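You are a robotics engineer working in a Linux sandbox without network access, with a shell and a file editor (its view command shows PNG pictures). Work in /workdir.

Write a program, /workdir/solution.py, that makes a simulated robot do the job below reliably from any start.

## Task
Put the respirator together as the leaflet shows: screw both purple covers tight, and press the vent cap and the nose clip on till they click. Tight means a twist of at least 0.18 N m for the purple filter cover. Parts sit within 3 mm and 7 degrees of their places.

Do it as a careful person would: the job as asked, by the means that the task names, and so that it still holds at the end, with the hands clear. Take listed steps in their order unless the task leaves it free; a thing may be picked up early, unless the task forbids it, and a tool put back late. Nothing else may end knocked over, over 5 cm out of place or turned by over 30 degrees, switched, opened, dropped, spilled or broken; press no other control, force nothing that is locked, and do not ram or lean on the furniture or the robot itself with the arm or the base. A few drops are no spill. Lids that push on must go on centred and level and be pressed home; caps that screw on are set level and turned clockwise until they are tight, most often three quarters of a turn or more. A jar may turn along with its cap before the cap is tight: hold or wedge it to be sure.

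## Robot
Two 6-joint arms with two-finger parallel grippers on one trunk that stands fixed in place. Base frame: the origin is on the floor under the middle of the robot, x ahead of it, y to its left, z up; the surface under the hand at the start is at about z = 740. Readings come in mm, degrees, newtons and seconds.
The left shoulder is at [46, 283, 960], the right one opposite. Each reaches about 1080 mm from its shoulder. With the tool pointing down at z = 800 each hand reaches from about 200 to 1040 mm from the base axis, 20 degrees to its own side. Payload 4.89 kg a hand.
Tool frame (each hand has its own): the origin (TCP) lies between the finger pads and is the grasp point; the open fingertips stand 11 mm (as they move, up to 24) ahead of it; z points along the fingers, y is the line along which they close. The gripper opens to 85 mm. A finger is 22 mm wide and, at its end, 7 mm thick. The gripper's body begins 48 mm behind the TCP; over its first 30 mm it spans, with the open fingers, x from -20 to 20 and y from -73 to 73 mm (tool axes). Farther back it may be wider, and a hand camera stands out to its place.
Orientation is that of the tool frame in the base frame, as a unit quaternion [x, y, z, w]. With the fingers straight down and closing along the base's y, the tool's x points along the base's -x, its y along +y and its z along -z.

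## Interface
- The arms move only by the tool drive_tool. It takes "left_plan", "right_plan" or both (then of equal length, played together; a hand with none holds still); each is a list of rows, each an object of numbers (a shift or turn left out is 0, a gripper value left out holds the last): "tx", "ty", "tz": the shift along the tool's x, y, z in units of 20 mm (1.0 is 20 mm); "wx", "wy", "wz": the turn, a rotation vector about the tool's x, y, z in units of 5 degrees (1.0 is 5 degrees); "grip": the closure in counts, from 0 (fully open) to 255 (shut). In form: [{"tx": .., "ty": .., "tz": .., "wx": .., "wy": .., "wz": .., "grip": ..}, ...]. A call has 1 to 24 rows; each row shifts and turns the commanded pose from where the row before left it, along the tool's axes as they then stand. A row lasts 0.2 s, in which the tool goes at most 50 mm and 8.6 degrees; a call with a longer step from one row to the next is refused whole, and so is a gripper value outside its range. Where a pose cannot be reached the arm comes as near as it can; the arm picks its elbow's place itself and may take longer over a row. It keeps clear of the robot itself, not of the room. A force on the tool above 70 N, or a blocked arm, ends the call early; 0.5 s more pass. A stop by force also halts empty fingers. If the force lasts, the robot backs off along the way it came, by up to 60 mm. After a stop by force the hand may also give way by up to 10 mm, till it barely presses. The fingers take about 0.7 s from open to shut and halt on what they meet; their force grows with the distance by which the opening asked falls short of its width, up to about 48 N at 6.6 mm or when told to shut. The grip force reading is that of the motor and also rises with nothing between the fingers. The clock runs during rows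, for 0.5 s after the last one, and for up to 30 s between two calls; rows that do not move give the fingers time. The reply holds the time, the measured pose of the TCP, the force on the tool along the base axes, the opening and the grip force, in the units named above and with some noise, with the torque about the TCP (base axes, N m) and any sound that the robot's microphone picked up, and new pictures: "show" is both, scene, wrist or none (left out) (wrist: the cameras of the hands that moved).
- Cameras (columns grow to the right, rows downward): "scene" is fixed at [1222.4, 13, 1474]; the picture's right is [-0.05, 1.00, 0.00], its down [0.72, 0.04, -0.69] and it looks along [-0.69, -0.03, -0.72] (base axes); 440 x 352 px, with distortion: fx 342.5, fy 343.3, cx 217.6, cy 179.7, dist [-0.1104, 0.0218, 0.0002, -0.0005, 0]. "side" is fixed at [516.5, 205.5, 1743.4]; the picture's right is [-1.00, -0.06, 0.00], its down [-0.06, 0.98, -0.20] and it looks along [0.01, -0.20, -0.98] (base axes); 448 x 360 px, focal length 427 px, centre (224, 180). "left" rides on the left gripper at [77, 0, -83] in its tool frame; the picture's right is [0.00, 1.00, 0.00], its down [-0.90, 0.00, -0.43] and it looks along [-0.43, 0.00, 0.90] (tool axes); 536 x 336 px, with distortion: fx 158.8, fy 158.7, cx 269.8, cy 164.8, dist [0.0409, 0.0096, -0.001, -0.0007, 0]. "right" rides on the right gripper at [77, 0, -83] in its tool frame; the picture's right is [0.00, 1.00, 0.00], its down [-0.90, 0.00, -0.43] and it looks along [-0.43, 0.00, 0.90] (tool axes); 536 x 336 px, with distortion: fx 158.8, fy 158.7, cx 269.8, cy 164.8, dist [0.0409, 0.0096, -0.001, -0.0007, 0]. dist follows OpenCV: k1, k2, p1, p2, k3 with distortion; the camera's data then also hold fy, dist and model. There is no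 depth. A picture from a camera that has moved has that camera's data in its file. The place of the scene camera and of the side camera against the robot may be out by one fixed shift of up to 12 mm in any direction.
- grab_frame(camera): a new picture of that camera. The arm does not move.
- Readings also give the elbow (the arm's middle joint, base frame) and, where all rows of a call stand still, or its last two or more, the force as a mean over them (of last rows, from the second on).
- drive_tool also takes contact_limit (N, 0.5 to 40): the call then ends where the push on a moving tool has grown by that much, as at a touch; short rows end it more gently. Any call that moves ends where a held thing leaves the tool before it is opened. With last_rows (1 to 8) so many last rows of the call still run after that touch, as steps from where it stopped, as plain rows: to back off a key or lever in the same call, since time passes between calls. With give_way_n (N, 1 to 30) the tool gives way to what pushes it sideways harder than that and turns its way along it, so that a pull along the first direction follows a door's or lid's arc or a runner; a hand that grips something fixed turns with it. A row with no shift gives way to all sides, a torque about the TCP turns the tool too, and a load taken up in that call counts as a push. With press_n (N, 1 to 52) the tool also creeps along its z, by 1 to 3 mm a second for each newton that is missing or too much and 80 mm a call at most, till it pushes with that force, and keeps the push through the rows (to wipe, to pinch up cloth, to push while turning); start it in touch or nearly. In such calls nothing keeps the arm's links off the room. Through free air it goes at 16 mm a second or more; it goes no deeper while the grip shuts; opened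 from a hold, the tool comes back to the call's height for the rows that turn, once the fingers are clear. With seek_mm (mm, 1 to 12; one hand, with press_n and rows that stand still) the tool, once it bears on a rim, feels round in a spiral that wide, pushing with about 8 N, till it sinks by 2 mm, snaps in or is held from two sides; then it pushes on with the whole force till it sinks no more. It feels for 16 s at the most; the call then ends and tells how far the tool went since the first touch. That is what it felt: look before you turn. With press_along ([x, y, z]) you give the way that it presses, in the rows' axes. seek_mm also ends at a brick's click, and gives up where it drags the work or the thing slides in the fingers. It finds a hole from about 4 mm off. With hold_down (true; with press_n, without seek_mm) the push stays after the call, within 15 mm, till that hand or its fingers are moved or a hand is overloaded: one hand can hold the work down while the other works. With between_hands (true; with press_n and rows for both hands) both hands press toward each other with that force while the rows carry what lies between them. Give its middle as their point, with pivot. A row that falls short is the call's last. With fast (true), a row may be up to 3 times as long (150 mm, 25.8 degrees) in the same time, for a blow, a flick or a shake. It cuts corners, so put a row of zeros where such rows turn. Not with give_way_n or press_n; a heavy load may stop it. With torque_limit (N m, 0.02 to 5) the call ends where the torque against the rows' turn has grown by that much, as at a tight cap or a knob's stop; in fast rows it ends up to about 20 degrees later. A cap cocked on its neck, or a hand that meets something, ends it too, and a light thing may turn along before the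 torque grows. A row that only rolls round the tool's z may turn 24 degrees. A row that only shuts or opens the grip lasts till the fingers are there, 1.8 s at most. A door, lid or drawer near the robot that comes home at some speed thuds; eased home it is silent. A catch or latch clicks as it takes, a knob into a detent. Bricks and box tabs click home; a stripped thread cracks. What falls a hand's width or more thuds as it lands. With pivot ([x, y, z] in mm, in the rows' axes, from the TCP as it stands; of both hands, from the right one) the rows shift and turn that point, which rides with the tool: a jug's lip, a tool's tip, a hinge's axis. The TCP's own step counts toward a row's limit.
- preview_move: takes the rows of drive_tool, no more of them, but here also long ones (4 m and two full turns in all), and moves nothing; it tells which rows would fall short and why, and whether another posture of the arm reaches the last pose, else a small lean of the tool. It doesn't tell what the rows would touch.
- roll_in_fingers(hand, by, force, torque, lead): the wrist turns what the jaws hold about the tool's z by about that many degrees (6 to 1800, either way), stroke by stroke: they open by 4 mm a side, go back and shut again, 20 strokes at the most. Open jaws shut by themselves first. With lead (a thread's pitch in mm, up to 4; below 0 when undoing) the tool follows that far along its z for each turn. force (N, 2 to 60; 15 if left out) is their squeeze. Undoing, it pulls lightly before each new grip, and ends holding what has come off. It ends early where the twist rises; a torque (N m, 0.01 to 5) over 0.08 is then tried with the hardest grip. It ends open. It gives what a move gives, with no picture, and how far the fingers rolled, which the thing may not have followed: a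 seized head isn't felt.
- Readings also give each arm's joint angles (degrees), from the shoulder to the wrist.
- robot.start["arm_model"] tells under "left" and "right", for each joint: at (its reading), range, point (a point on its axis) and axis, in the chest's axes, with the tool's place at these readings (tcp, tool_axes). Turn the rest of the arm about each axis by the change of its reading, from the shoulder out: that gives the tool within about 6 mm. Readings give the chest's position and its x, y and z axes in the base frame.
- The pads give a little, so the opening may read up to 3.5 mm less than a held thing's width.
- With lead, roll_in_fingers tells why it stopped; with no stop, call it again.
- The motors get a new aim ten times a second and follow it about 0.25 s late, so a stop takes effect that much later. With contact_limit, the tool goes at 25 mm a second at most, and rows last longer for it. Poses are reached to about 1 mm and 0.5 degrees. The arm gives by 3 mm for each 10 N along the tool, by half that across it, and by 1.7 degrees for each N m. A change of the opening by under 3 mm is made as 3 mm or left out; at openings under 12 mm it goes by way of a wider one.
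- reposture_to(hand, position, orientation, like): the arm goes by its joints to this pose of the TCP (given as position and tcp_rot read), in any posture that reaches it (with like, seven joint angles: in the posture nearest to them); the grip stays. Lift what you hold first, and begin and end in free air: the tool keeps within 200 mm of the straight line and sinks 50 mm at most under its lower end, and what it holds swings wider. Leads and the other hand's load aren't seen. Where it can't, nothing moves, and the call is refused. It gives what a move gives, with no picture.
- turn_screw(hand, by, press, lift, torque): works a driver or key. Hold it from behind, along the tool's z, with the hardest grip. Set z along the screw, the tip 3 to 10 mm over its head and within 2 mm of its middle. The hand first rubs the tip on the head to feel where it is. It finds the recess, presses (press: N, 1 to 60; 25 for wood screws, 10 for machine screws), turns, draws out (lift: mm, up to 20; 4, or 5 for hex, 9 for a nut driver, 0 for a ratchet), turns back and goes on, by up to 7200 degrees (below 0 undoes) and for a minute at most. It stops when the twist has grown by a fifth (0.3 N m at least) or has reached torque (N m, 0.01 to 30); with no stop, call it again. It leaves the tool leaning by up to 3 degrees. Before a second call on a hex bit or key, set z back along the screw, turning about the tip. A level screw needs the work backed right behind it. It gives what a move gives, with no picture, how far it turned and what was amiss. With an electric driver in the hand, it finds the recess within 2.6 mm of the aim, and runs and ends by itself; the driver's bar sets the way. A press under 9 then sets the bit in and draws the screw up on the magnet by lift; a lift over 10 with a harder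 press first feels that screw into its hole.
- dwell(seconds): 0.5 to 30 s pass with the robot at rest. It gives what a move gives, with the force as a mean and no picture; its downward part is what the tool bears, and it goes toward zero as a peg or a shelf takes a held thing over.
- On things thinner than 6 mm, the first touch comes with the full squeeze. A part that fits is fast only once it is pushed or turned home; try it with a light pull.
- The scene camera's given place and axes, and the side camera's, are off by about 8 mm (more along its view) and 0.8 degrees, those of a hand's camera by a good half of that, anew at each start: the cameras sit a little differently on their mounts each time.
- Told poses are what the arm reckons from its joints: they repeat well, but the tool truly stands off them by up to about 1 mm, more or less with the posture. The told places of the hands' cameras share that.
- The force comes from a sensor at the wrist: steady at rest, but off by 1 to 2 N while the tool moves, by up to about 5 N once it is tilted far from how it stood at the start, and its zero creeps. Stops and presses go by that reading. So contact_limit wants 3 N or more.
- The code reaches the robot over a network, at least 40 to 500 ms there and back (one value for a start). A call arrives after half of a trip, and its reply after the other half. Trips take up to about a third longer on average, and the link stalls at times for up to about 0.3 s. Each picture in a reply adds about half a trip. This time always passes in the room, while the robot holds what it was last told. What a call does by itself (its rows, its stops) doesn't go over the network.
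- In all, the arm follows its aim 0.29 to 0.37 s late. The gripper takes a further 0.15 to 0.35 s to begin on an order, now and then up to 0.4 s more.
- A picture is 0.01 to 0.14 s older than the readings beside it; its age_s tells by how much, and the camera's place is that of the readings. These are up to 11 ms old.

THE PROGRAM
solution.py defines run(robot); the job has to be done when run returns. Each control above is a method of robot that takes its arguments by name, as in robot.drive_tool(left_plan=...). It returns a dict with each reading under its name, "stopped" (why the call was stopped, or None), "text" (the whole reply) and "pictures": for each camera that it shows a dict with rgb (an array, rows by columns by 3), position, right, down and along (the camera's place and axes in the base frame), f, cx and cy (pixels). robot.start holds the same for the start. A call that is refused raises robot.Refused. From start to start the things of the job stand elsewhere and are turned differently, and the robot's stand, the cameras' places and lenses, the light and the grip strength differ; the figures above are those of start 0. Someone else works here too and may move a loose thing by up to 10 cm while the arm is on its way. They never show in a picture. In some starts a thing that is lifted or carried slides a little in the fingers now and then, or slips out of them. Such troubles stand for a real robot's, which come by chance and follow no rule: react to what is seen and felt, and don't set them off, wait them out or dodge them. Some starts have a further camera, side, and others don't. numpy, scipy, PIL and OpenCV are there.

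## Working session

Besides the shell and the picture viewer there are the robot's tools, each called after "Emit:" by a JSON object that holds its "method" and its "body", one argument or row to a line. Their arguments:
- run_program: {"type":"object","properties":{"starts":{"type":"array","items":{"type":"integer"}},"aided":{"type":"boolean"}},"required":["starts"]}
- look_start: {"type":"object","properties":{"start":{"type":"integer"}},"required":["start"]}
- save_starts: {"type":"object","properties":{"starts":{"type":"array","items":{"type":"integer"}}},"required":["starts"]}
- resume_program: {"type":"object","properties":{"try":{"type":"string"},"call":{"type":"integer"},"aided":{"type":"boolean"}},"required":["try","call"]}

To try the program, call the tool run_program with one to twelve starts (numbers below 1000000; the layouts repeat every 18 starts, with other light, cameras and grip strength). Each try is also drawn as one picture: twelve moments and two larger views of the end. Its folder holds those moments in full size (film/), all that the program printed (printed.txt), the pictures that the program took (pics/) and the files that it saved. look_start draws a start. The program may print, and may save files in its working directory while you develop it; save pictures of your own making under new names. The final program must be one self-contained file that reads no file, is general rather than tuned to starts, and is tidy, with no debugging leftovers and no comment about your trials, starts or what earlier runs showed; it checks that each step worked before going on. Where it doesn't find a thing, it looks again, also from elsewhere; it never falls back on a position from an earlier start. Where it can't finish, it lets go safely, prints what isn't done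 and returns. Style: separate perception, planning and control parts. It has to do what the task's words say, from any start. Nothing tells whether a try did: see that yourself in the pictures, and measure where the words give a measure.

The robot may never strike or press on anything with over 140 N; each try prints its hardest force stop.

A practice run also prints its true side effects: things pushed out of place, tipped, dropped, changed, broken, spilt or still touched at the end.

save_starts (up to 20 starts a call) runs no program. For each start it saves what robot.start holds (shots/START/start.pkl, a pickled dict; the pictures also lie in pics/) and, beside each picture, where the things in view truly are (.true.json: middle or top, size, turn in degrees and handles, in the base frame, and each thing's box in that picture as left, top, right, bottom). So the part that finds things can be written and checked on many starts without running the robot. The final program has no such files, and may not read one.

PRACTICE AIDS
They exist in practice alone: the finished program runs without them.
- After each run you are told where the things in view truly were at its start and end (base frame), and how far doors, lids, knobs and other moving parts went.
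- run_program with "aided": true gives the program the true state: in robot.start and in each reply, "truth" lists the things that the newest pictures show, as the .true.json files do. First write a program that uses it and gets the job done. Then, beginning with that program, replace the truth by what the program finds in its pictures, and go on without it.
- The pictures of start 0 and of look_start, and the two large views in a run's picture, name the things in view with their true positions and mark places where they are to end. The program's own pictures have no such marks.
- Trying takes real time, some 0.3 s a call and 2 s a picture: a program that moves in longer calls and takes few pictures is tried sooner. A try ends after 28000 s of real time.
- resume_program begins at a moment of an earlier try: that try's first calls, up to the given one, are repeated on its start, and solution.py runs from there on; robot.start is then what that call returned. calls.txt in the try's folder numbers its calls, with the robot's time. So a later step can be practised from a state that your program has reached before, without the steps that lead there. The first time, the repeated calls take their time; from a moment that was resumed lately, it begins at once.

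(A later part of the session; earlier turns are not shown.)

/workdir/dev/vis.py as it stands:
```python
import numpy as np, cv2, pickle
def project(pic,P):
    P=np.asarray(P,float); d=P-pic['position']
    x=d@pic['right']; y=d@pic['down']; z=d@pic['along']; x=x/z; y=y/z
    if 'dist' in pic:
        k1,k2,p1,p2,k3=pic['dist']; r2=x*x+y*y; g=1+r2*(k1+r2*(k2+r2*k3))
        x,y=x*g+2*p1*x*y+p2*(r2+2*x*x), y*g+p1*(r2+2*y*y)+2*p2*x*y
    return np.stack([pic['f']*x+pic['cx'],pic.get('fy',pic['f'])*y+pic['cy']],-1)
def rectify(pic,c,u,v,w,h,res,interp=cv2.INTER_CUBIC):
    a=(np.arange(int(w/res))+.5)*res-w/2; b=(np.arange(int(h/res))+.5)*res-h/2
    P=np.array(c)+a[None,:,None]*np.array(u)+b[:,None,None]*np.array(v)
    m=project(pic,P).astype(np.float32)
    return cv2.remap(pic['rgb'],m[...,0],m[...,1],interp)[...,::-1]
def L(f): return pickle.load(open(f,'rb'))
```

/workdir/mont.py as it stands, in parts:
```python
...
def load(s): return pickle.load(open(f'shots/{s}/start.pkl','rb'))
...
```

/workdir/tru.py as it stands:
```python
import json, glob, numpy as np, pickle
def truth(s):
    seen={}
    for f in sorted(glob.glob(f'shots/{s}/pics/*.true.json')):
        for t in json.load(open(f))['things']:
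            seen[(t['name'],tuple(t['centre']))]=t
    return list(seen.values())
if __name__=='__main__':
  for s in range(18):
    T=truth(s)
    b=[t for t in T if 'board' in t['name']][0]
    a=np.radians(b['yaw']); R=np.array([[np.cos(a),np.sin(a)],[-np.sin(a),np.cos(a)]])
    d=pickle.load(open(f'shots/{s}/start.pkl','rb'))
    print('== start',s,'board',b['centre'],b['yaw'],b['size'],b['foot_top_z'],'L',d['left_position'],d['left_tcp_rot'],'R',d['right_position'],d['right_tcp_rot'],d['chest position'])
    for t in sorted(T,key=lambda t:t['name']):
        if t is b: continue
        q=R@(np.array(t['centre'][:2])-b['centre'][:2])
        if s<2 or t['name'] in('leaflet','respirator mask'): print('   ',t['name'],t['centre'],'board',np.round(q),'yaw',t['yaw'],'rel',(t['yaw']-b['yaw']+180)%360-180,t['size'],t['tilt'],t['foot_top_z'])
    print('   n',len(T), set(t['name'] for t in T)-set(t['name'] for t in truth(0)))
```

```bash
cd /workdir; cat runs/005*/printed.txt
```

```text
go [ 500  550 1150] err [-0.1 -0.1 -0.3] 0.26 t 2.5 F [0.0, -0.2, -0.3] w 85.3 J [-33.5, -7.2, 0.0, 95.7, 88.4, 89.8, -33.5]
go [560 -60 960] err [ 0.  -0.1 -0.6] 0.18 t 4.5 F [-0.6, -0.5, 0.7] w 85.3 J [23.1, 19.7, 0.0, 94.2, 113.8, 89.9, 68.0]
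time: 4.5
left_position: [500.0, 550.1, 1149.7]
left_tcp_rot: [0.0, 1.0, 0.0, 0.0]
left_ft_force: [-0.1, -0.1, -0.2]
left_moment: [0.02, -0.03, 0.0]
left_gripper_width: 85.3
left_grip_force: 0.0
left_joint angles: [-33.4, -7.2, 0.0, 95.7, 88.5, 90.0, -33.4]
left_elbow: [20.0, 385.0, 1381.9]
right_position: [560.0, -60.1, 959.4]
right_tcp_rot: [0.382, 0.924, -0.001, -0.001]
right_ft_force: [-0.6, -0.5, 0.7]
right_moment: [0.08, -0.1, -0.01]
right_gripper_width: 85.3
right_grip_force: 0.1
right_joint angles: [23.1, 19.7, 0.0, 94.2, 113.8, 89.9, 68.0]
right_elbow: [189.2, -357.0, 1360.0]
right joints allow a turn about the tool's z of: [100.0, -240.0]
chest position: [0.1, -0.0, 959.9]
chest axes: [[1.0, 0.0001, 0.0], [-0.0001, 1.0, -0.0001], [0.0, 0.0001, 1.0]]
5.8 [560.0, -60.5, 959.5] [0.381, 0.925, 0.002, -0.001] [-0.5, -0.3, 0.3] [0.05, -0.08, -0.01]
7.0 [559.9, -60.5, 959.4] [0.381, 0.925, 0.002, -0.001] [-0.7, -0.6, 0.5] [0.09, -0.1, -0.01]
8.3 [560.0, -60.5, 959.5] [0.381, 0.925, 0.002, -0.001] [-0.7, -0.6, 0.6] [0.09, -0.11, -0.01]
9.5 [559.9, -60.5, 959.5] [0.381, 0.925, 0.002, -0.001] [-0.3, -0.5, 0.3] [0.08, -0.06, -0.01]
10.8 [559.9, -60.5, 959.5] [0.381, 0.925, 0.002, -0.001] [-0.4, -0.5, 0.3] [0.08, -0.06, -0.01]
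zero 11.9 [559.9, -60.5, 959.5] [0.381, 0.925, 0.002, -0.001]
zero 13.1 [559.9, -60.5, 959.5] [0.381, 0.925, 0.002, -0.001]
zero 14.2 [559.9, -60.5, 959.5] [0.381, 0.925, 0.002, -0.001]
tx .2 15.3 [559.9, -60.5, 959.5] [0.381, 0.925, 0.002, -0.001]
tx .2 16.4 [559.9, -60.5, 959.5] [0.381, 0.925, 0.002, -0.001]
tx .2 17.6 [559.0, -59.8, 959.7] [0.381, 0.925, 0.002, -0.001]
tx .2 18.7 [559.2, -59.9, 959.5] [0.381, 0.925, 0.002, -0.001]
tx .2 19.8 [559.1, -59.9, 959.6] [0.381, 0.925, 0.002, -0.001]
tx .2 21.0 [559.1, -59.9, 959.6] [0.381, 0.925, 0.002, -0.001]
tx 40 22.1 [530.6, -31.2, 960.3] [0.381, 0.925, 0.001, 0.0]
    23.4 [530.6, -31.3, 960.1] [0.381, 0.925, 0.002, -0.001]
tx 40 24.6 [559.3, -59.0, 959.2] [0.381, 0.925, 0.002, -0.002]
    25.9 [559.2, -58.9, 959.3] [0.381, 0.925, 0.002, -0.001]
tx 40 27.0 [530.9, -30.7, 959.7] [0.381, 0.925, 0.001, 0.0]
    28.3 [530.9, -30.7, 959.3] [0.381, 0.925, 0.002, -0.001]
tx 40 29.4 [558.6, -59.6, 959.5] [0.381, 0.925, 0.002, -0.002]
    30.7 [558.4, -59.5, 959.7] [0.381, 0.925, 0.002, -0.001]
[ 0.35355339 -0.35355339 -0.8660254 ]
go [ 641.7 -131.7  866.6] err [-0.62 -0.48  0.88] 0.37 t 32.4 F [-1.2, -2.0, 1.4] w 85.3 J [24.5, 31.2, 0.0, 101.3, 143.6, 118.0, 66.9]
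[ 0.5        -0.5        -0.70710678]
go [ 641.7 -131.7  860.8] err [ 0.72  0.08 -0.06] 0.34 t 35.4 F [-0.4, -3.1, 1.4] w 85.3 J [29.0, 36.1, 0.0, 103.3, 154.9, 132.7, 68.2]
[ 0.61237244 -0.61237244 -0.5       ]
go [ 639.7 -129.7  860.2] err [ 0.17 -0.07  0.22] 1.98 t 38.3 F [-0.9, -4.5, 1.7] w 85.3 J [32.5, 41.6, 0.0, 103.5, 164.2, 145.9, 67.3]
[ 0.85286853 -0.15038373 -0.5       ]
go [ 628.6 -130.5  860.2] err [ 0.1  -0.24  0.02] 0.18 t 41.8 F [-0.9, -3.7, 0.0] w 85.3 J [26.0, 42.7, 0.0, 119.1, 216.2, 120.7, 20.2]
[ 0.69636424 -0.1227878  -0.70710678]
go [ 631.3 -130.9  860.8] err [-0.02  0.64  0.14] 0.47 t 44.7 F [-1.2, -2.9, -0.2] w 85.3 J [23.4, 33.8, 0.0, 118.4, 192.4, 113.0, 24.6]
[ 0.1227878  -0.69636424 -0.70710678]
go [ 640.9 -121.3  860.8] err [-0.24 -0.08  0.24] 0.27 t 49.0 F [-0.6, -2.7, 1.8] w 85.3 J [29.6, 42.1, 0.0, 80.4, 103.8, 131.7, 116.7]
[ 0.15038373 -0.85286853 -0.5       ]
go [ 640.5 -118.6  860.2] err [ 0.64 -0.3   0.22] 0.49 t 52.1 F [-0.2, -3.6, 2.3] w 85.3 J [32.6, 47.9, 0.0, 74.1, 88.8, 142.9, 129.7]
go [ 640.7 -118.9  920.5] err [-0.2  0.4 -0.2] 0.16 t 55.1 F [-0.4, -3.0, 1.9] w 85.3 J [32.6, 43.8, 0.0, 71.8, 82.4, 142.9, 129.7]
go [513.3  25.7 865.8] err [-0.29 -0.61 -0.46] 0.47 t 57.0 F [-0.3, -4.0, 1.2] w 85.3 J [47.9, 36.3, 0.0, 95.8, 129.1, 135.3, 93.9]
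go [513.3  25.7 795.8] err [-0.39  0.09  0.04] 0.35 t 61.0 F [-0.5, -3.6, 1.6] w 85.3 J [47.8, 42.9, 0.0, 96.8, 136.9, 134.6, 93.8]
go [511.3  27.7 800.2] err [ 0.56  0.34 -0.08] 0.38 t 63.8 F [-0.9, -4.8, 1.6] w 85.3 J [51.5, 47.6, 0.0, 94.1, 130.8, 149.6, 102.9]
go [511.2  27.9 889.9] err [-0.1  0.   0.6] 0.2 t 66.8 F [-0.8, -4.6, 1.5] w 85.3 J [51.5, 38.6, 0.0, 93.5, 121.2, 149.5, 102.9]
go [ 446.3 -121.3  865.8] err [-0.39  0.49 -0.56] 0.2 t 68.8 F [-0.2, -3.3, 0.7] w 85.3 J [42.1, 21.7, 0.0, 124.0, 148.5, 135.0, 85.8]
go [ 446.3 -121.3  795.8] err [-0.59 -0.21  0.64] 0.45 t 72.5 F [-0.9, -3.4, 1.7] w 85.3 J [42.1, 31.5, 0.0, 124.8, 158.7, 135.0, 86.5]
go [ 444.3 -119.3  800.2] err [ 0.86 -0.26 -0.18] 0.26 t 75.4 F [-0.8, -4.4, 1.3] w 85.3 J [46.8, 37.6, 0.0, 123.1, 157.8, 149.7, 93.6]
go [ 445.2 -119.7  890. ] err [-0.2  0.2  0. ] 0.1 t 78.4 F [-1.2, -4.3, 1.0] w 85.3 J [46.8, 24.6, 0.0, 122.6, 144.4, 149.7, 93.5]
go [658.3  90.7 865.8] err [-0.59  0.49  0.24] 0.35 t 80.7 F [-1.3, -3.2, 1.3] w 85.3 J [43.3, 52.3, 0.0, 66.0, 119.6, 135.1, 87.6]
go [658.3  90.7 795.8] err [ 0.71  0.19 -0.56] 0.44 t 84.4 F [-0.7, -3.5, 1.8] w 85.3 J [43.2, 57.7, 0.0, 67.3, 127.1, 135.3, 87.4]
go [656.3  92.7 800.2] err [0.06 0.04 0.62] 0.42 t 87.3 F [-0.7, -4.0, 0.6] w 85.3 J [46.2, 61.6, 0.0, 65.6, 125.5, 149.7, 92.2]
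go [656.3  92.7 890.5] err [0.2 0.1 0. ] 0.0 t 90.3 F [-0.7, -4.5, 0.9] w 85.3 J [46.2, 54.3, 0.0, 65.2, 117.9, 149.7, 92.1]
go [560 -10 850] err [-0.3 -0.2  0.8] 0.08 t 92.8 F [-0.1, 0.5, 0.0] w 85.3 J [27.4, 30.7, 0.0, 95.8, 126.5, 90.0, 72.3]
grip 0 85.3 0.1
go [560 -10 785] err [ 0.4  0.4 -0.2] 0.0 t 95.3 F [-0.2, 0.3, 0.9] w 85.3 J [27.4, 36.6, 0.0, 97.8, 134.2, 90.0, 72.2]
STOP stopped in row 24 (right hand): the force on the tool changed by as much as was asked; the commanded pose now lies on the row's line, as far along as the tool got
touch 0 [559.7, -9.8, 759.7] [-0.8, -0.1, 1.7] 85.3
time: 102.5
left_position: [500.0, 549.9, 1149.8]
left_tcp_rot: [0.0, 1.0, 0.0, 0.0]
left_ft_force: [0.1, 0.4, 0.2]
left_moment: [-0.04, 0.03, -0.01]
left_gripper_width: 85.3
left_grip_force: 0.0
left_joint angles: [-33.4, -7.2, 0.0, 95.7, 88.5, 90.0, -33.4]
left_elbow: [20.0, 385.0, 1381.9]
right_position: [559.7, -9.8, 759.7]
right_tcp_rot: [0.381, 0.925, -0.001, 0.0]
right_ft_force: [-0.8, -0.1, 1.7]
right_moment: [0.0, -0.11, -0.01]
right_gripper_width: 85.3
right_grip_force: 0.2
right_joint angles: [27.4, 39.0, 0.0, 98.4, 137.3, 90.0, 72.3]
right_elbow: [293.9, -291.0, 1290.0]
right joints allow a turn about the tool's z of: [100.0, -240.0]
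chest position: [0.1, -0.1, 959.9]
chest axes: [[1.0, 0.0, 0.0], [0.0, 1.0, 0.0], [0.0, 0.0, 1.0]]
stopped in row 24 (right hand): the force on the tool changed by as much as was asked; the commanded pose now lies on the row's line, as far along as the tool got
   rest [559.8, -9.8, 759.7] [-0.8, 0.0, 1.3]
go [560 -10 785] err [ 0.   0.  -0.3] 0.0 t 104.9 F [-1.0, 0.7, -0.4] w 85.3 J [27.4, 36.6, 0.0, 97.9, 134.4, 90.0, 72.3]
grip 40 72.4 0.0
go [560 -10 785] err [ 0.   0.1 -0.2] 0.0 t 107.8 F [-0.9, 0.6, -0.4] w 72.4 J [27.4, 36.6, 0.0, 97.8, 134.3, 90.0, 72.3]
STOP stopped in row 20 (right hand): the force on the tool changed by as much as was asked; the commanded pose now lies on the row's line, as far along as the tool got
touch 40 [560.1, -9.6, 764.4] [-0.7, 0.0, 0.9] 72.4
   rest [560.1, -9.6, 764.4] [-0.4, 0.0, 0.8]
go [560 -10 785] err [ 0.3 -0.3 -0.1] 0.0 t 116.5 F [-0.5, 0.2, -0.8] w 72.4 J [27.4, 36.6, 0.0, 97.9, 134.4, 90.0, 72.2]
grip 80 58.3 0.0
go [560 -10 785] err [ 0.2 -0.3  0. ] 0.0 t 119.2 F [-0.4, 0.1, -0.9] w 58.3 J [27.4, 36.5, 0.0, 97.9, 134.3, 90.0, 72.2]
STOP stopped in row 17 (right hand): the force on the tool changed by as much as was asked; the commanded pose now lies on the row's line, as far along as the tool got
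touch 80 [560.0, -10.0, 768.1] [-0.1, -0.3, 1.1] 58.3
   rest [560.0, -10.0, 768.1] [-0.3, -0.4, 0.9]
go [560 -10 785] err [ 0.   0.2 -0.2] 0.11 t 127.3 F [-0.8, 0.2, 0.0] w 58.3 J [27.4, 36.5, 0.0, 97.9, 134.4, 90.0, 72.2]
grip 120 45.4 0.1
go [560 -10 785] err [ 0.   0.3 -0.1] 0.0 t 130.0 F [-0.8, 0.3, 0.1] w 45.4 J [27.4, 36.5, 0.0, 97.9, 134.4, 90.0, 72.2]
STOP stopped in row 15 (right hand): the force on the tool changed by as much as was asked; the commanded pose now lies on the row's line, as far along as the tool got
touch 120 [559.8, -10.0, 770.7] [-0.3, 0.4, 1.4] 45.4
   rest [559.8, -10.0, 770.7] [-0.3, 0.2, 1.0]
go [560 -10 785] err [-0.2 -0.5 -0.1] 0.11 t 137.8 F [-0.7, 0.2, -0.3] w 45.4 J [27.4, 36.5, 0.0, 98.0, 134.5, 90.0, 72.2]
grip 160 32.4 0.0
go [560 -10 785] err [-0.2 -0.4  0. ] 0.0 t 140.4 F [-0.7, 0.1, -0.5] w 32.4 J [27.4, 36.5, 0.0, 98.0, 134.5, 90.0, 72.2]
STOP stopped in row 14 (right hand): the force on the tool changed by as much as was asked; the commanded pose now lies on the row's line, as far along as the tool got
touch 160 [560.4, -10.3, 772.1] [-0.4, -0.2, 1.7] 32.4
   rest [560.4, -10.3, 772.1] [-0.3, 0.1, 0.8]
go [560 -10 785] err [0.  0.6 0.2] 0.0 t 147.9 F [-0.3, 0.0, -0.3] w 32.4 J [27.4, 36.5, 0.0, 97.9, 134.4, 90.0, 72.3]
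grip 200 18.4 0.0
go [560 -10 785] err [-0.1 -0.4 -0.5] 0.0 t 150.6 F [-0.5, 0.4, -0.3] w 18.4 J [27.4, 36.5, 0.0, 98.0, 134.5, 90.0, 72.2]
STOP stopped in row 12 (right hand): the force on the tool changed by as much as was asked; the commanded pose now lies on the row's line, as far along as the tool got
touch 200 [559.8, -10.3, 773.0] [-0.4, 0.2, 1.0] 18.4
   rest [559.7, -10.3, 773.0] [-0.7, 0.2, 0.7]
go [560 -10 785] err [ 0.4 -0.4  0.1] 0.0 t 157.7 F [-0.7, 0.2, -0.3] w 18.4 J [27.3, 36.5, 0.0, 97.9, 134.4, 90.0, 72.2]
grip 220 11.2 0.0
go [560 -10 785] err [ 0.1 -0.3 -0.2] 0.0 t 160.5 F [-0.8, 0.3, -0.4] w 11.2 J [27.4, 36.5, 0.0, 97.9, 134.5, 90.0, 72.2]
STOP stopped in row 12 (right hand): the force on the tool changed by as much as was asked; the commanded pose now lies on the row's line, as far along as the tool got
touch 220 [560.2, -10.0, 773.1] [-1.0, 0.7, 0.8] 11.2
   rest [560.2, -10.0, 773.1] [-1.0, 0.3, 0.3]
go [560 -10 785] err [-0.1 -0.1  0. ] 0.0 t 167.7 F [-0.9, 0.2, -0.2] w 11.2 J [27.4, 36.5, 0.0, 98.0, 134.5, 90.0, 72.2]
grip 240 4.3 0.1
go [560 -10 785] err [-0.1 -0.1  0.1] 0.0 t 170.2 F [-0.8, 0.2, -0.2] w 4.3 J [27.4, 36.5, 0.0, 98.0, 134.5, 90.0, 72.2]
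STOP stopped in row 12 (right hand): the force on the tool changed by as much as was asked; the commanded pose now lies on the row's line, as far along as the tool got
touch 240 [559.7, -10.1, 772.6] [-1.3, 0.2, 2.1] 4.3
   rest [559.8, -10.1, 772.6] [-0.6, 0.6, 0.5]
go [560 -10 785] err [-0.3 -0.3  0.4] 0.0 t 177.4 F [-0.4, 0.4, -0.4] w 4.3 J [27.4, 36.5, 0.0, 98.0, 134.5, 90.0, 72.2]
grip 255 0.0 39.0
go [560 -10 785] err [0.6 1.1 0.2] 0.0 t 180.1 F [-0.2, 0.3, 0.2] w 0.0 J [27.4, 36.6, 0.0, 97.7, 134.3, 90.0, 72.3]
STOP stopped in row 14 (right hand): the force on the tool changed by as much as was asked; the commanded pose now lies on the row's line, as far along as the tool got
touch 255 [560.6, -9.1, 772.8] [-0.6, 0.4, 1.2] 0.0
   rest [560.6, -9.1, 772.8] [-0.6, 0.1, 0.6]
go [560 -10 785] err [-0.1  0.  -0.1] 0.0 t 187.7 F [-1.0, 0.1, -0.2] w 0.0 J [27.4, 36.5, 0.0, 98.0, 134.5, 90.0, 72.2]
```

```bash
cd /workdir; cat > t.py <<'E'
import sys; sys.path.insert(0,'dev')
from vis import *
from scipy.spatial.transform import Rotation as Rot
D='runs/005_start0'
x,P=L('dev/cal0.pkl')
def fix(pic,x):
    C=np.column_stack([pic['right'],pic['down'],pic['along']]); q=dict(pic)
    q['position']=pic['position']+C@x[:3]; C=C@Rot.from_rotvec(x[3:6]).as_matrix(); q['right'],q['down'],q['along']=C.T
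    return q
def gam(im,g=0.6): return (255*(im/255.)**g).astype(np.uint8)
def grid(im,res,w,h,z0,step=10):
    im=im.copy()
    for z in range(int(z0-h/2)//step*step,int(z0+h/2)+1,step):
        y=int((z0+h/2-z)/res); cv2.line(im,(0,y),(25,y),(0,255,255),1); cv2.putText(im,str(z),(28,y+4),0,0.4,(0,255,255),1)
    for a in range(-int(w/2)//step*step,int(w/2)+1,step):
        X=int((a+w/2)/res); cv2.line(im,(X,0),(X,15),(0,255,255),1); cv2.putText(im,str(a),(X-8,28),0,0.4,(0,255,255),1)
    return im
out=[]
for k,c in [(1,P[0]),(2,P[0]),(3,P[0]),(6,P[2])]:
    pic=fix(L(f'{D}/side_{k}.pkl')['pic'],x); d=c-pic['position']; d[2]=0; d/=np.linalg.norm(d); u=np.array([d[1],-d[0],0])
    out.append(grid(gam(rectify(pic,np.r_[c[:2],810],u,[0,0,-1],140,100,0.2),0.55),0.2,140,100,810))
cv2.imwrite('view/a.png',np.vstack([np.hstack(out[:2]),np.hstack(out[2:])]))
out=[]
for n,c in [('valve',[504,35,754]),('ring',[437,-112,759]),('ring2',[649,100,759])]:
  for k in range(2):
    c=np.array(c,float);pic=fix(L(f'{D}/{n}_s{k}.pkl')['pic'],x); d=c-pic['position']; d[2]=0; d/=np.linalg.norm(d); u=np.array([d[1],-d[0],0])
    out.append(grid(gam(rectify(pic,np.r_[c[:2],760],u,[0,0,-1],70,40,0.1),0.8),0.1,70,40,760,5))
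cv2.imwrite('view/b.png',np.vstack([np.hstack(out[i:i+2]) for i in (0,2,4)]))
cv2.imwrite('view/c.png',gam(cv2.resize(L(f'{D}/ring_s1.pkl')['pic']['rgb'][...,::-1],None,fx=3,fy=3,interpolation=cv2.INTER_CUBIC),0.8))
E
python3 t.py
```

```text
(no output)
```

View /workdir/view/a.png

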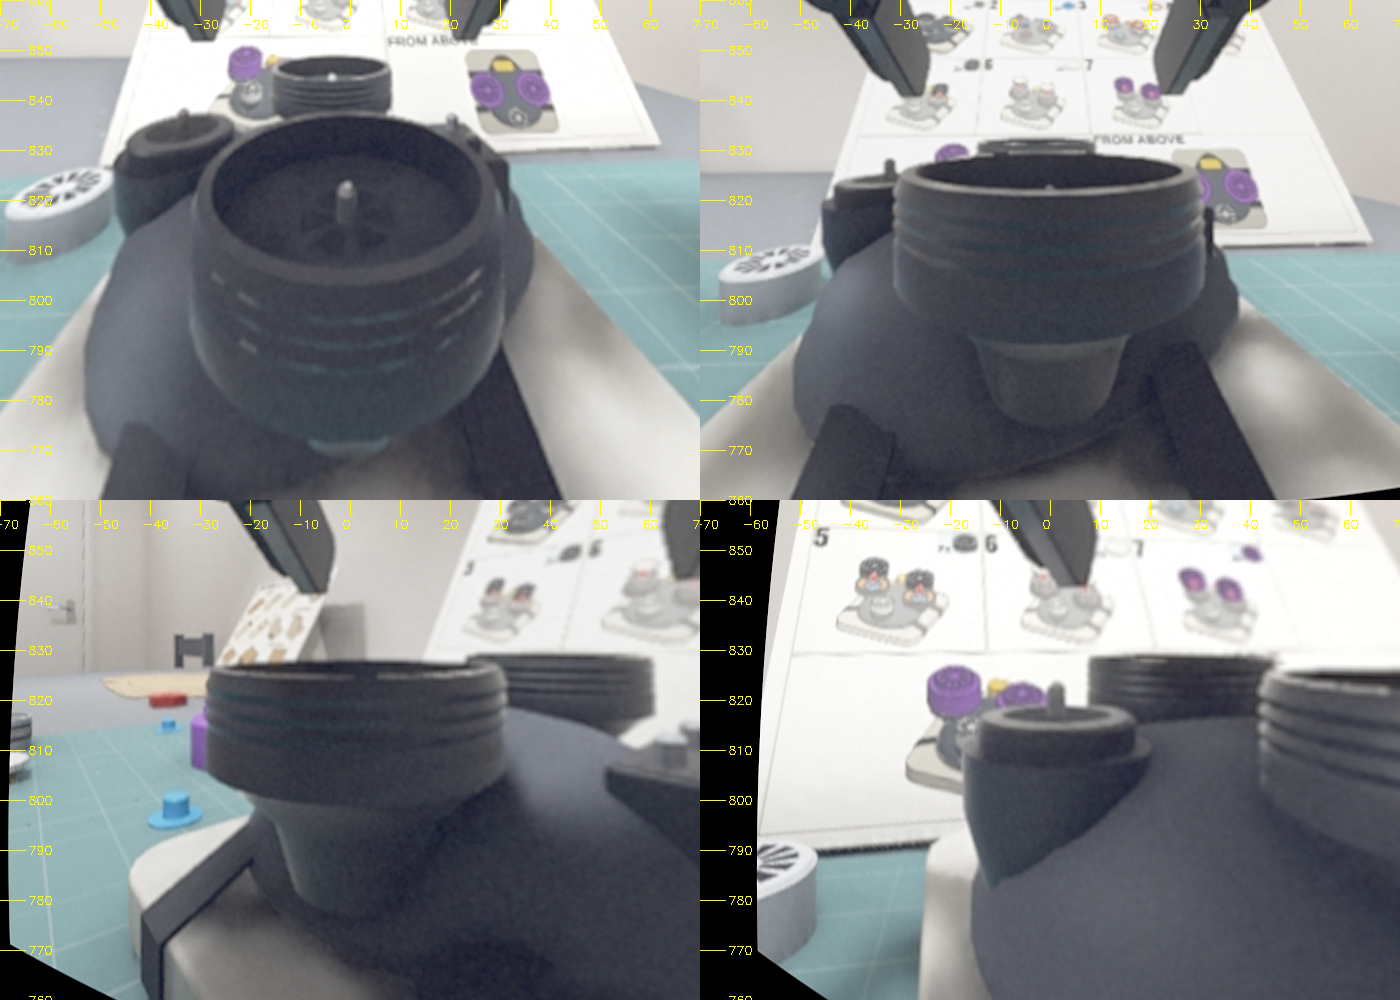

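View /workdir/view/b.png

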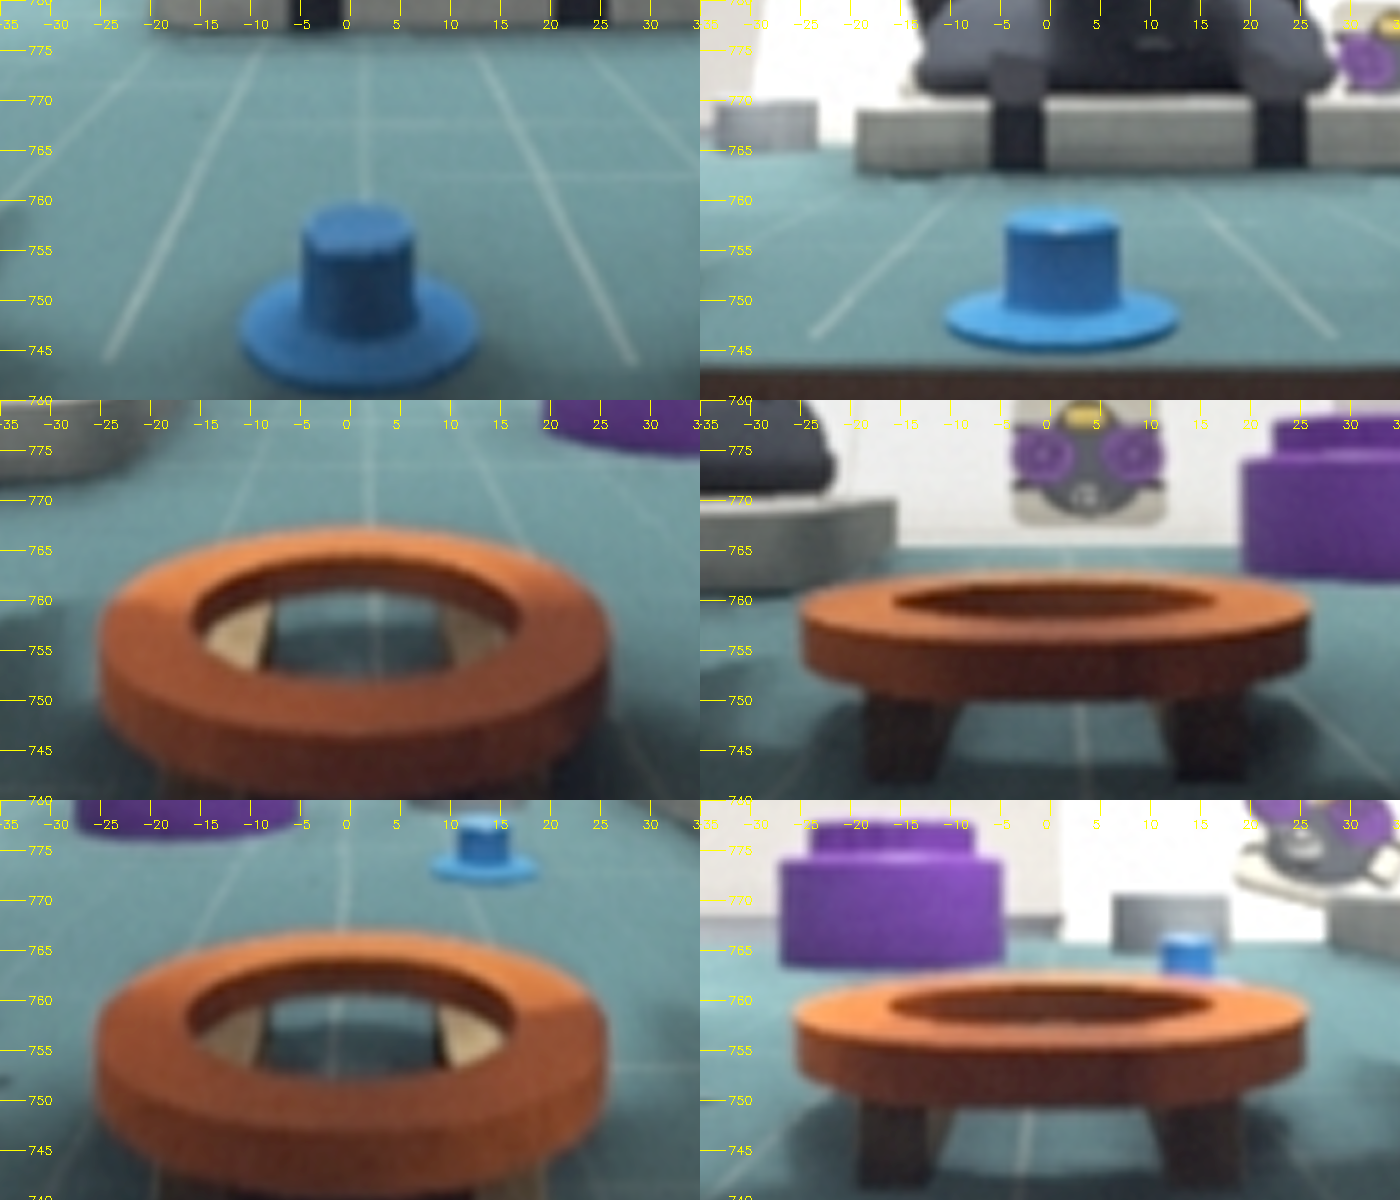

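```bash
cd /workdir; cat > tru3.py <<'E'
from tru import *
for s in range(18):
    T=truth(s); out=[]
    for t in sorted(T,key=lambda t:t['name']):
        if t['name'] in('leaflet','teal project board'): continue
        c=np.array(t['centre'][:2]); dl=np.hypot(*(c-[60,420])); dr=np.hypot(*(c-[60,-420]))
        if min(dl,dr)>830 or 'mask' in t['name'] or min(dl,dr)<420: out.append(f"{t['name'].split()[-1]}{t['name'][0]} {dl:.0f}/{dr:.0f}")
    print(s,'; '.join(out))
E
python3 tru3.py
python3 - <<'E'
import pickle,numpy as np
for s in range(18):
    d=pickle.load(open(f'/workdir/shots/{s}/start.pkl','rb'))
    print(s,[(c,d['pictures'][c]['cx'],d['pictures'][c]['cy'],d['pictures'][c]['fy'],list(d['pictures'][c]['dist'])) for c in('left',)], d['arm_model']['left']['point'][0], d['pictures']['left']['rgb'].mean((0,1)).round())
E
```

```text
0 discb 893/990; cartridgeg 653/375; coverp 859/865; maskr 804/650; discw 712/400; clipy 843/375
1 discb 921/949; coverp 845/1072; maskr 858/816; caps 1026/1069
2 discb 899/936; discb 870/873; coverp 724/416; maskr 799/760; caps 964/1085
3 cartridgeg 903/993; coverp 846/1055; maskr 751/749
4 discb 880/859; discb 789/400; cartridgeg 618/417; maskr 793/711; caps 939/993
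5 coverp 927/1018; maskr 822/788
6 cartridgeg 864/1057; cartridgeg 847/915; coverp 970/1045; maskr 822/754; clipy 695/417
7 discb 860/1066; coverp 668/411; maskr 751/749
8 cartridgeg 925/866; coverp 754/360; maskr 839/720
9 discb 868/1015; cartridgeg 876/871; coverp 1004/1013; coverp 814/396; maskr 893/745; discw 852/949
10 coverp 956/1095; maskr 799/760
11 coverp 920/974; maskr 850/774; caps 895/889
12 discb 953/933; cartridgeg 856/854; maskr 842/726; caps 960/1041
13 coverp 913/1079; maskr 695/810
14 cartridgeg 770/395; coverp 940/1052; coverp 673/406; maskr 842/726; caps 909/902
15 discb 888/1029; maskr 793/711; caps 893/857
16 coverp 995/1038; maskr 842/726
17 coverp 937/1033; maskr 811/808; caps 835/950
0 [('left', 269.8, 164.8, 158.7, [np.float64(0.0409), np.float64(0.0096), np.float64(-0.001), np.float64(-0.0007), np.float64(0.0)])] [60.0, 420.0, 0.0] [92. 92. 91.]
1 [('left', 269.8, 164.8, 158.7, [np.float64(0.0409), np.float64(0.0096), np.float64(-0.001), np.float64(-0.0007), np.float64(0.0)])] [60.0, 420.0, 0.0] [96. 98. 96.]
2 [('left', 269.8, 164.8, 158.7, [np.float64(0.0409), np.float64(0.0096), np.float64(-0.001), np.float64(-0.0007), np.float64(0.0)])] [60.0, 420.0, 0.0] [87. 89. 93.]
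3 [('left', 269.8, 164.8, 158.7, [np.float64(0.0409), np.float64(0.0096), np.float64(-0.001), np.float64(-0.0007), np.float64(0.0)])] [60.0, 420.0, 0.0] [91. 92. 95.]
4 [('left', 269.8, 164.8, 158.7, [np.float64(0.0409), np.float64(0.0096), np.float64(-0.001), np.float64(-0.0007), np.float64(0.0)])] [60.0, 420.0, 0.0] [101. 101.  99.]
5 [('left', 269.8, 164.8, 158.7, [np.float64(0.0409), np.float64(0.0096), np.float64(-0.001), np.float64(-0.0007), np.float64(0.0)])] [60.0, 420.0, 0.0] [94. 96. 91.]
6 [('left', 269.8, 164.8, 158.7, [np.float64(0.0409), np.float64(0.0096), np.float64(-0.001), np.float64(-0.0007), np.float64(0.0)])] [60.0, 420.0, 0.0] [77. 79. 75.]
7 [('left', 269.8, 164.8, 158.7, [np.float64(0.0409), np.float64(0.0096), np.float64(-0.001), np.float64(-0.0007), np.float64(0.0)])] [60.0, 420.0, 0.0] [ 97.  99. 100.]
8 [('left', 269.8, 164.8, 158.7, [np.float64(0.0409), np.float64(0.0096), np.float64(-0.001), np.float64(-0.0007), np.float64(0.0)])] [60.0, 420.0, 0.0] [ 99. 103. 108.]
9 [('left', 269.8, 164.8, 158.7, [np.float64(0.0409), np.float64(0.0096), np.float64(-0.001), np.float64(-0.0007), np.float64(0.0)])] [60.0, 420.0, 0.0] [92. 91. 95.]
10 [('left', 269.8, 164.8, 158.7, [np.float64(0.0409), np.float64(0.0096), np.float64(-0.001), np.float64(-0.0007), np.float64(0.0)])] [60.0, 420.0, 0.0] [111. 108. 106.]
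11 [('left', 269.8, 164.8, 158.7, [np.float64(0.0409), np.float64(0.0096), np.float64(-0.001), np.float64(-0.0007), np.float64(0.0)])] [60.0, 420.0, 0.0] [84. 83. 82.]
12 [('left', 269.8, 164.8, 158.7, [np.float64(0.0409), np.float64(0.0096), np.float64(-0.001), np.float64(-0.0007), np.float64(0.0)])] [60.0, 420.0, 0.0] [103. 102. 103.]
13 [('left', 269.8, 164.8, 158.7, [np.float64(0.0409), np.float64(0.0096), np.float64(-0.001), np.float64(-0.0007), np.float64(0.0)])] [60.0, 420.0, 0.0] [110. 107. 100.]
14 [('left', 269.8, 164.8, 158.7, [np.float64(0.0409), np.float64(0.0096), np.float64(-0.001), np.float64(-0.0007), np.float64(0.0)])] [60.0, 420.0, 0.0] [ 92.  96. 105.]
15 [('left', 269.8, 164.8, 158.7, [np.float64(0.0409), np.float64(0.0096), np.float64(-0.001), np.float64(-0.0007), np.float64(0.0)])] [60.0, 420.0, 0.0] [84. 83. 80.]
16 [('left', 269.8, 164.8, 158.7, [np.float64(0.0409), np.float64(0.0096), np.float64(-0.001), np.float64(-0.0007), np.float64(0.0)])] [60.0, 420.0, 0.0] [88. 93. 99.]
17 [('left', 269.8, 164.8, 158.7, [np.float64(0.0409), np.float64(0.0096), np.float64(-0.001), np.float64(-0.0007), np.float64(0.0)])] [60.0, 420.0, 0.0] [88. 91. 95.]
```

View /workdir/view/all_right_0.png

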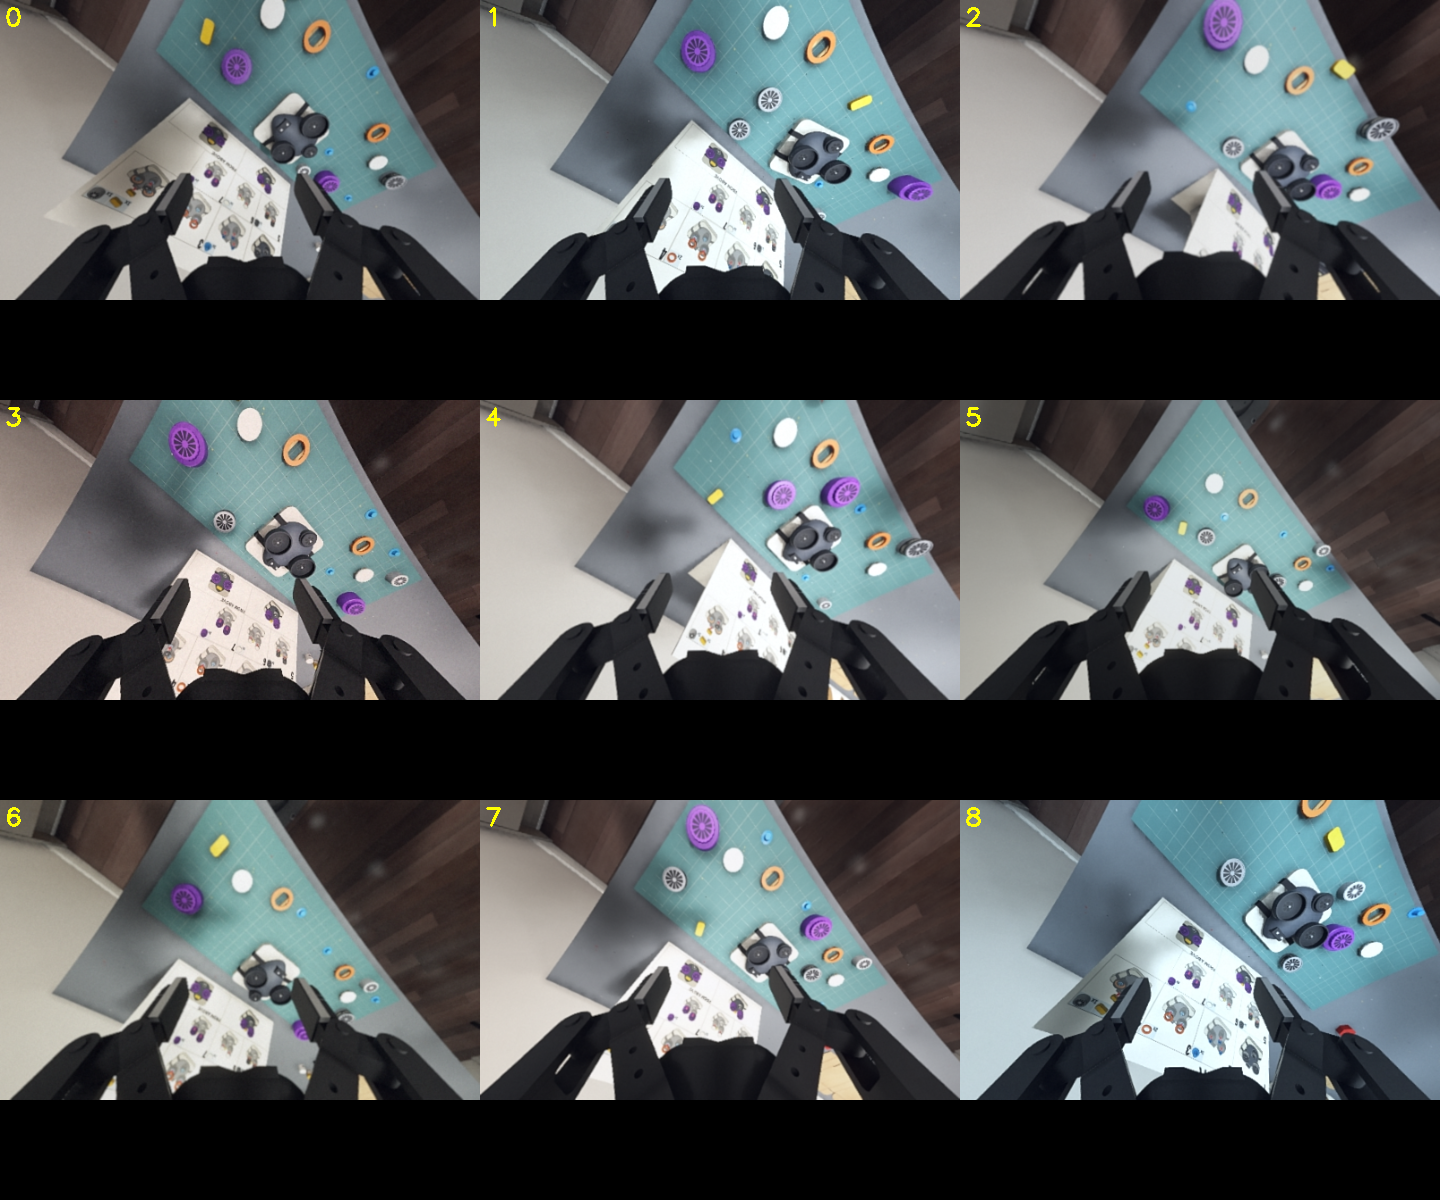

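View /workdir/view/all_right_1.png

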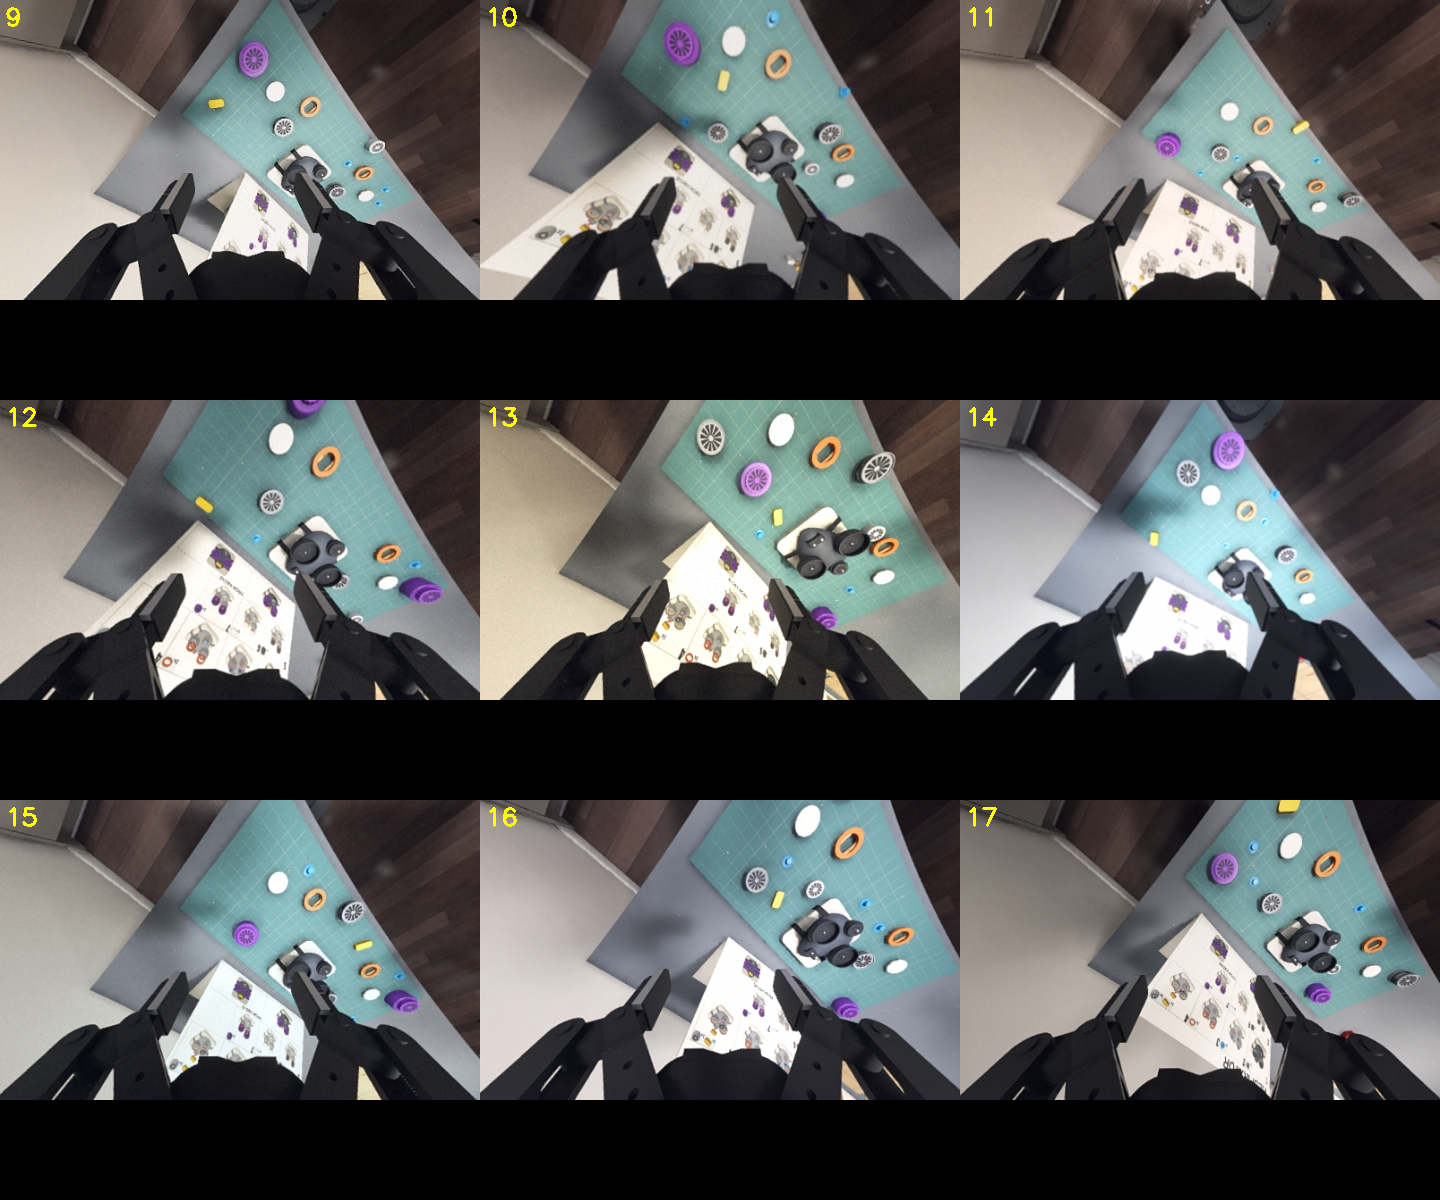

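```bash
cd /workdir; cat >> dev/vis.py <<'E'
from scipy.spatial.transform import Rotation as Rot
from scipy.optimize import least_squares
from scipy import ndimage
def fix(pic,x):
    C=np.column_stack([pic['right'],pic['down'],pic['along']]); q=dict(pic)
    q['position']=pic['position']+C@x[:3]; C=C@Rot.from_rotvec(x[3:6]).as_matrix(); q['right'],q['down'],q['along']=C.T
    return q
def gam(im,g=0.6): return (255*(np.clip(im,0,255)/255.)**g).astype(np.uint8)
def up(im,k): return cv2.resize(im,None,fx=k,fy=k,interpolation=cv2.INTER_CUBIC)
E
cat > t.py <<'E'
import sys; sys.path.insert(0,'dev')
from vis import *
D='runs/004_start0'; x,P=L('dev/cal0.pkl'); x[2]-=2; x[1]-=0.95
a=np.radians(138.5); u=np.array([np.cos(a),np.sin(a),0]); v=np.array([-np.sin(a),np.cos(a),0])
out=[]
for i,z in [(3,765),(3,829),(13,765),(13,813)]:
    im=gam(rectify(fix(L(f'{D}/m_{i:02d}.pkl')['pic'],x),[642.2,-132.2,z],u,-v,180,180,0.25),0.7).copy()
    for k in range(-80,81,10):
        X=int((k+90)*4); cv2.line(im,(X,0),(X,12),(0,255,255)); cv2.putText(im,str(k),(X-10,25),0,0.35,(0,255,255)); cv2.line(im,(0,X),(12,X),(0,255,255)); cv2.putText(im,str(-k),(14,X+3),0,0.35,(0,255,255))
    out.append(im)
cv2.imwrite('view/a.png',np.vstack([np.hstack(out[:2]),np.hstack(out[2:])]))
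E
python3 t.py
```

```text
(no output)
```

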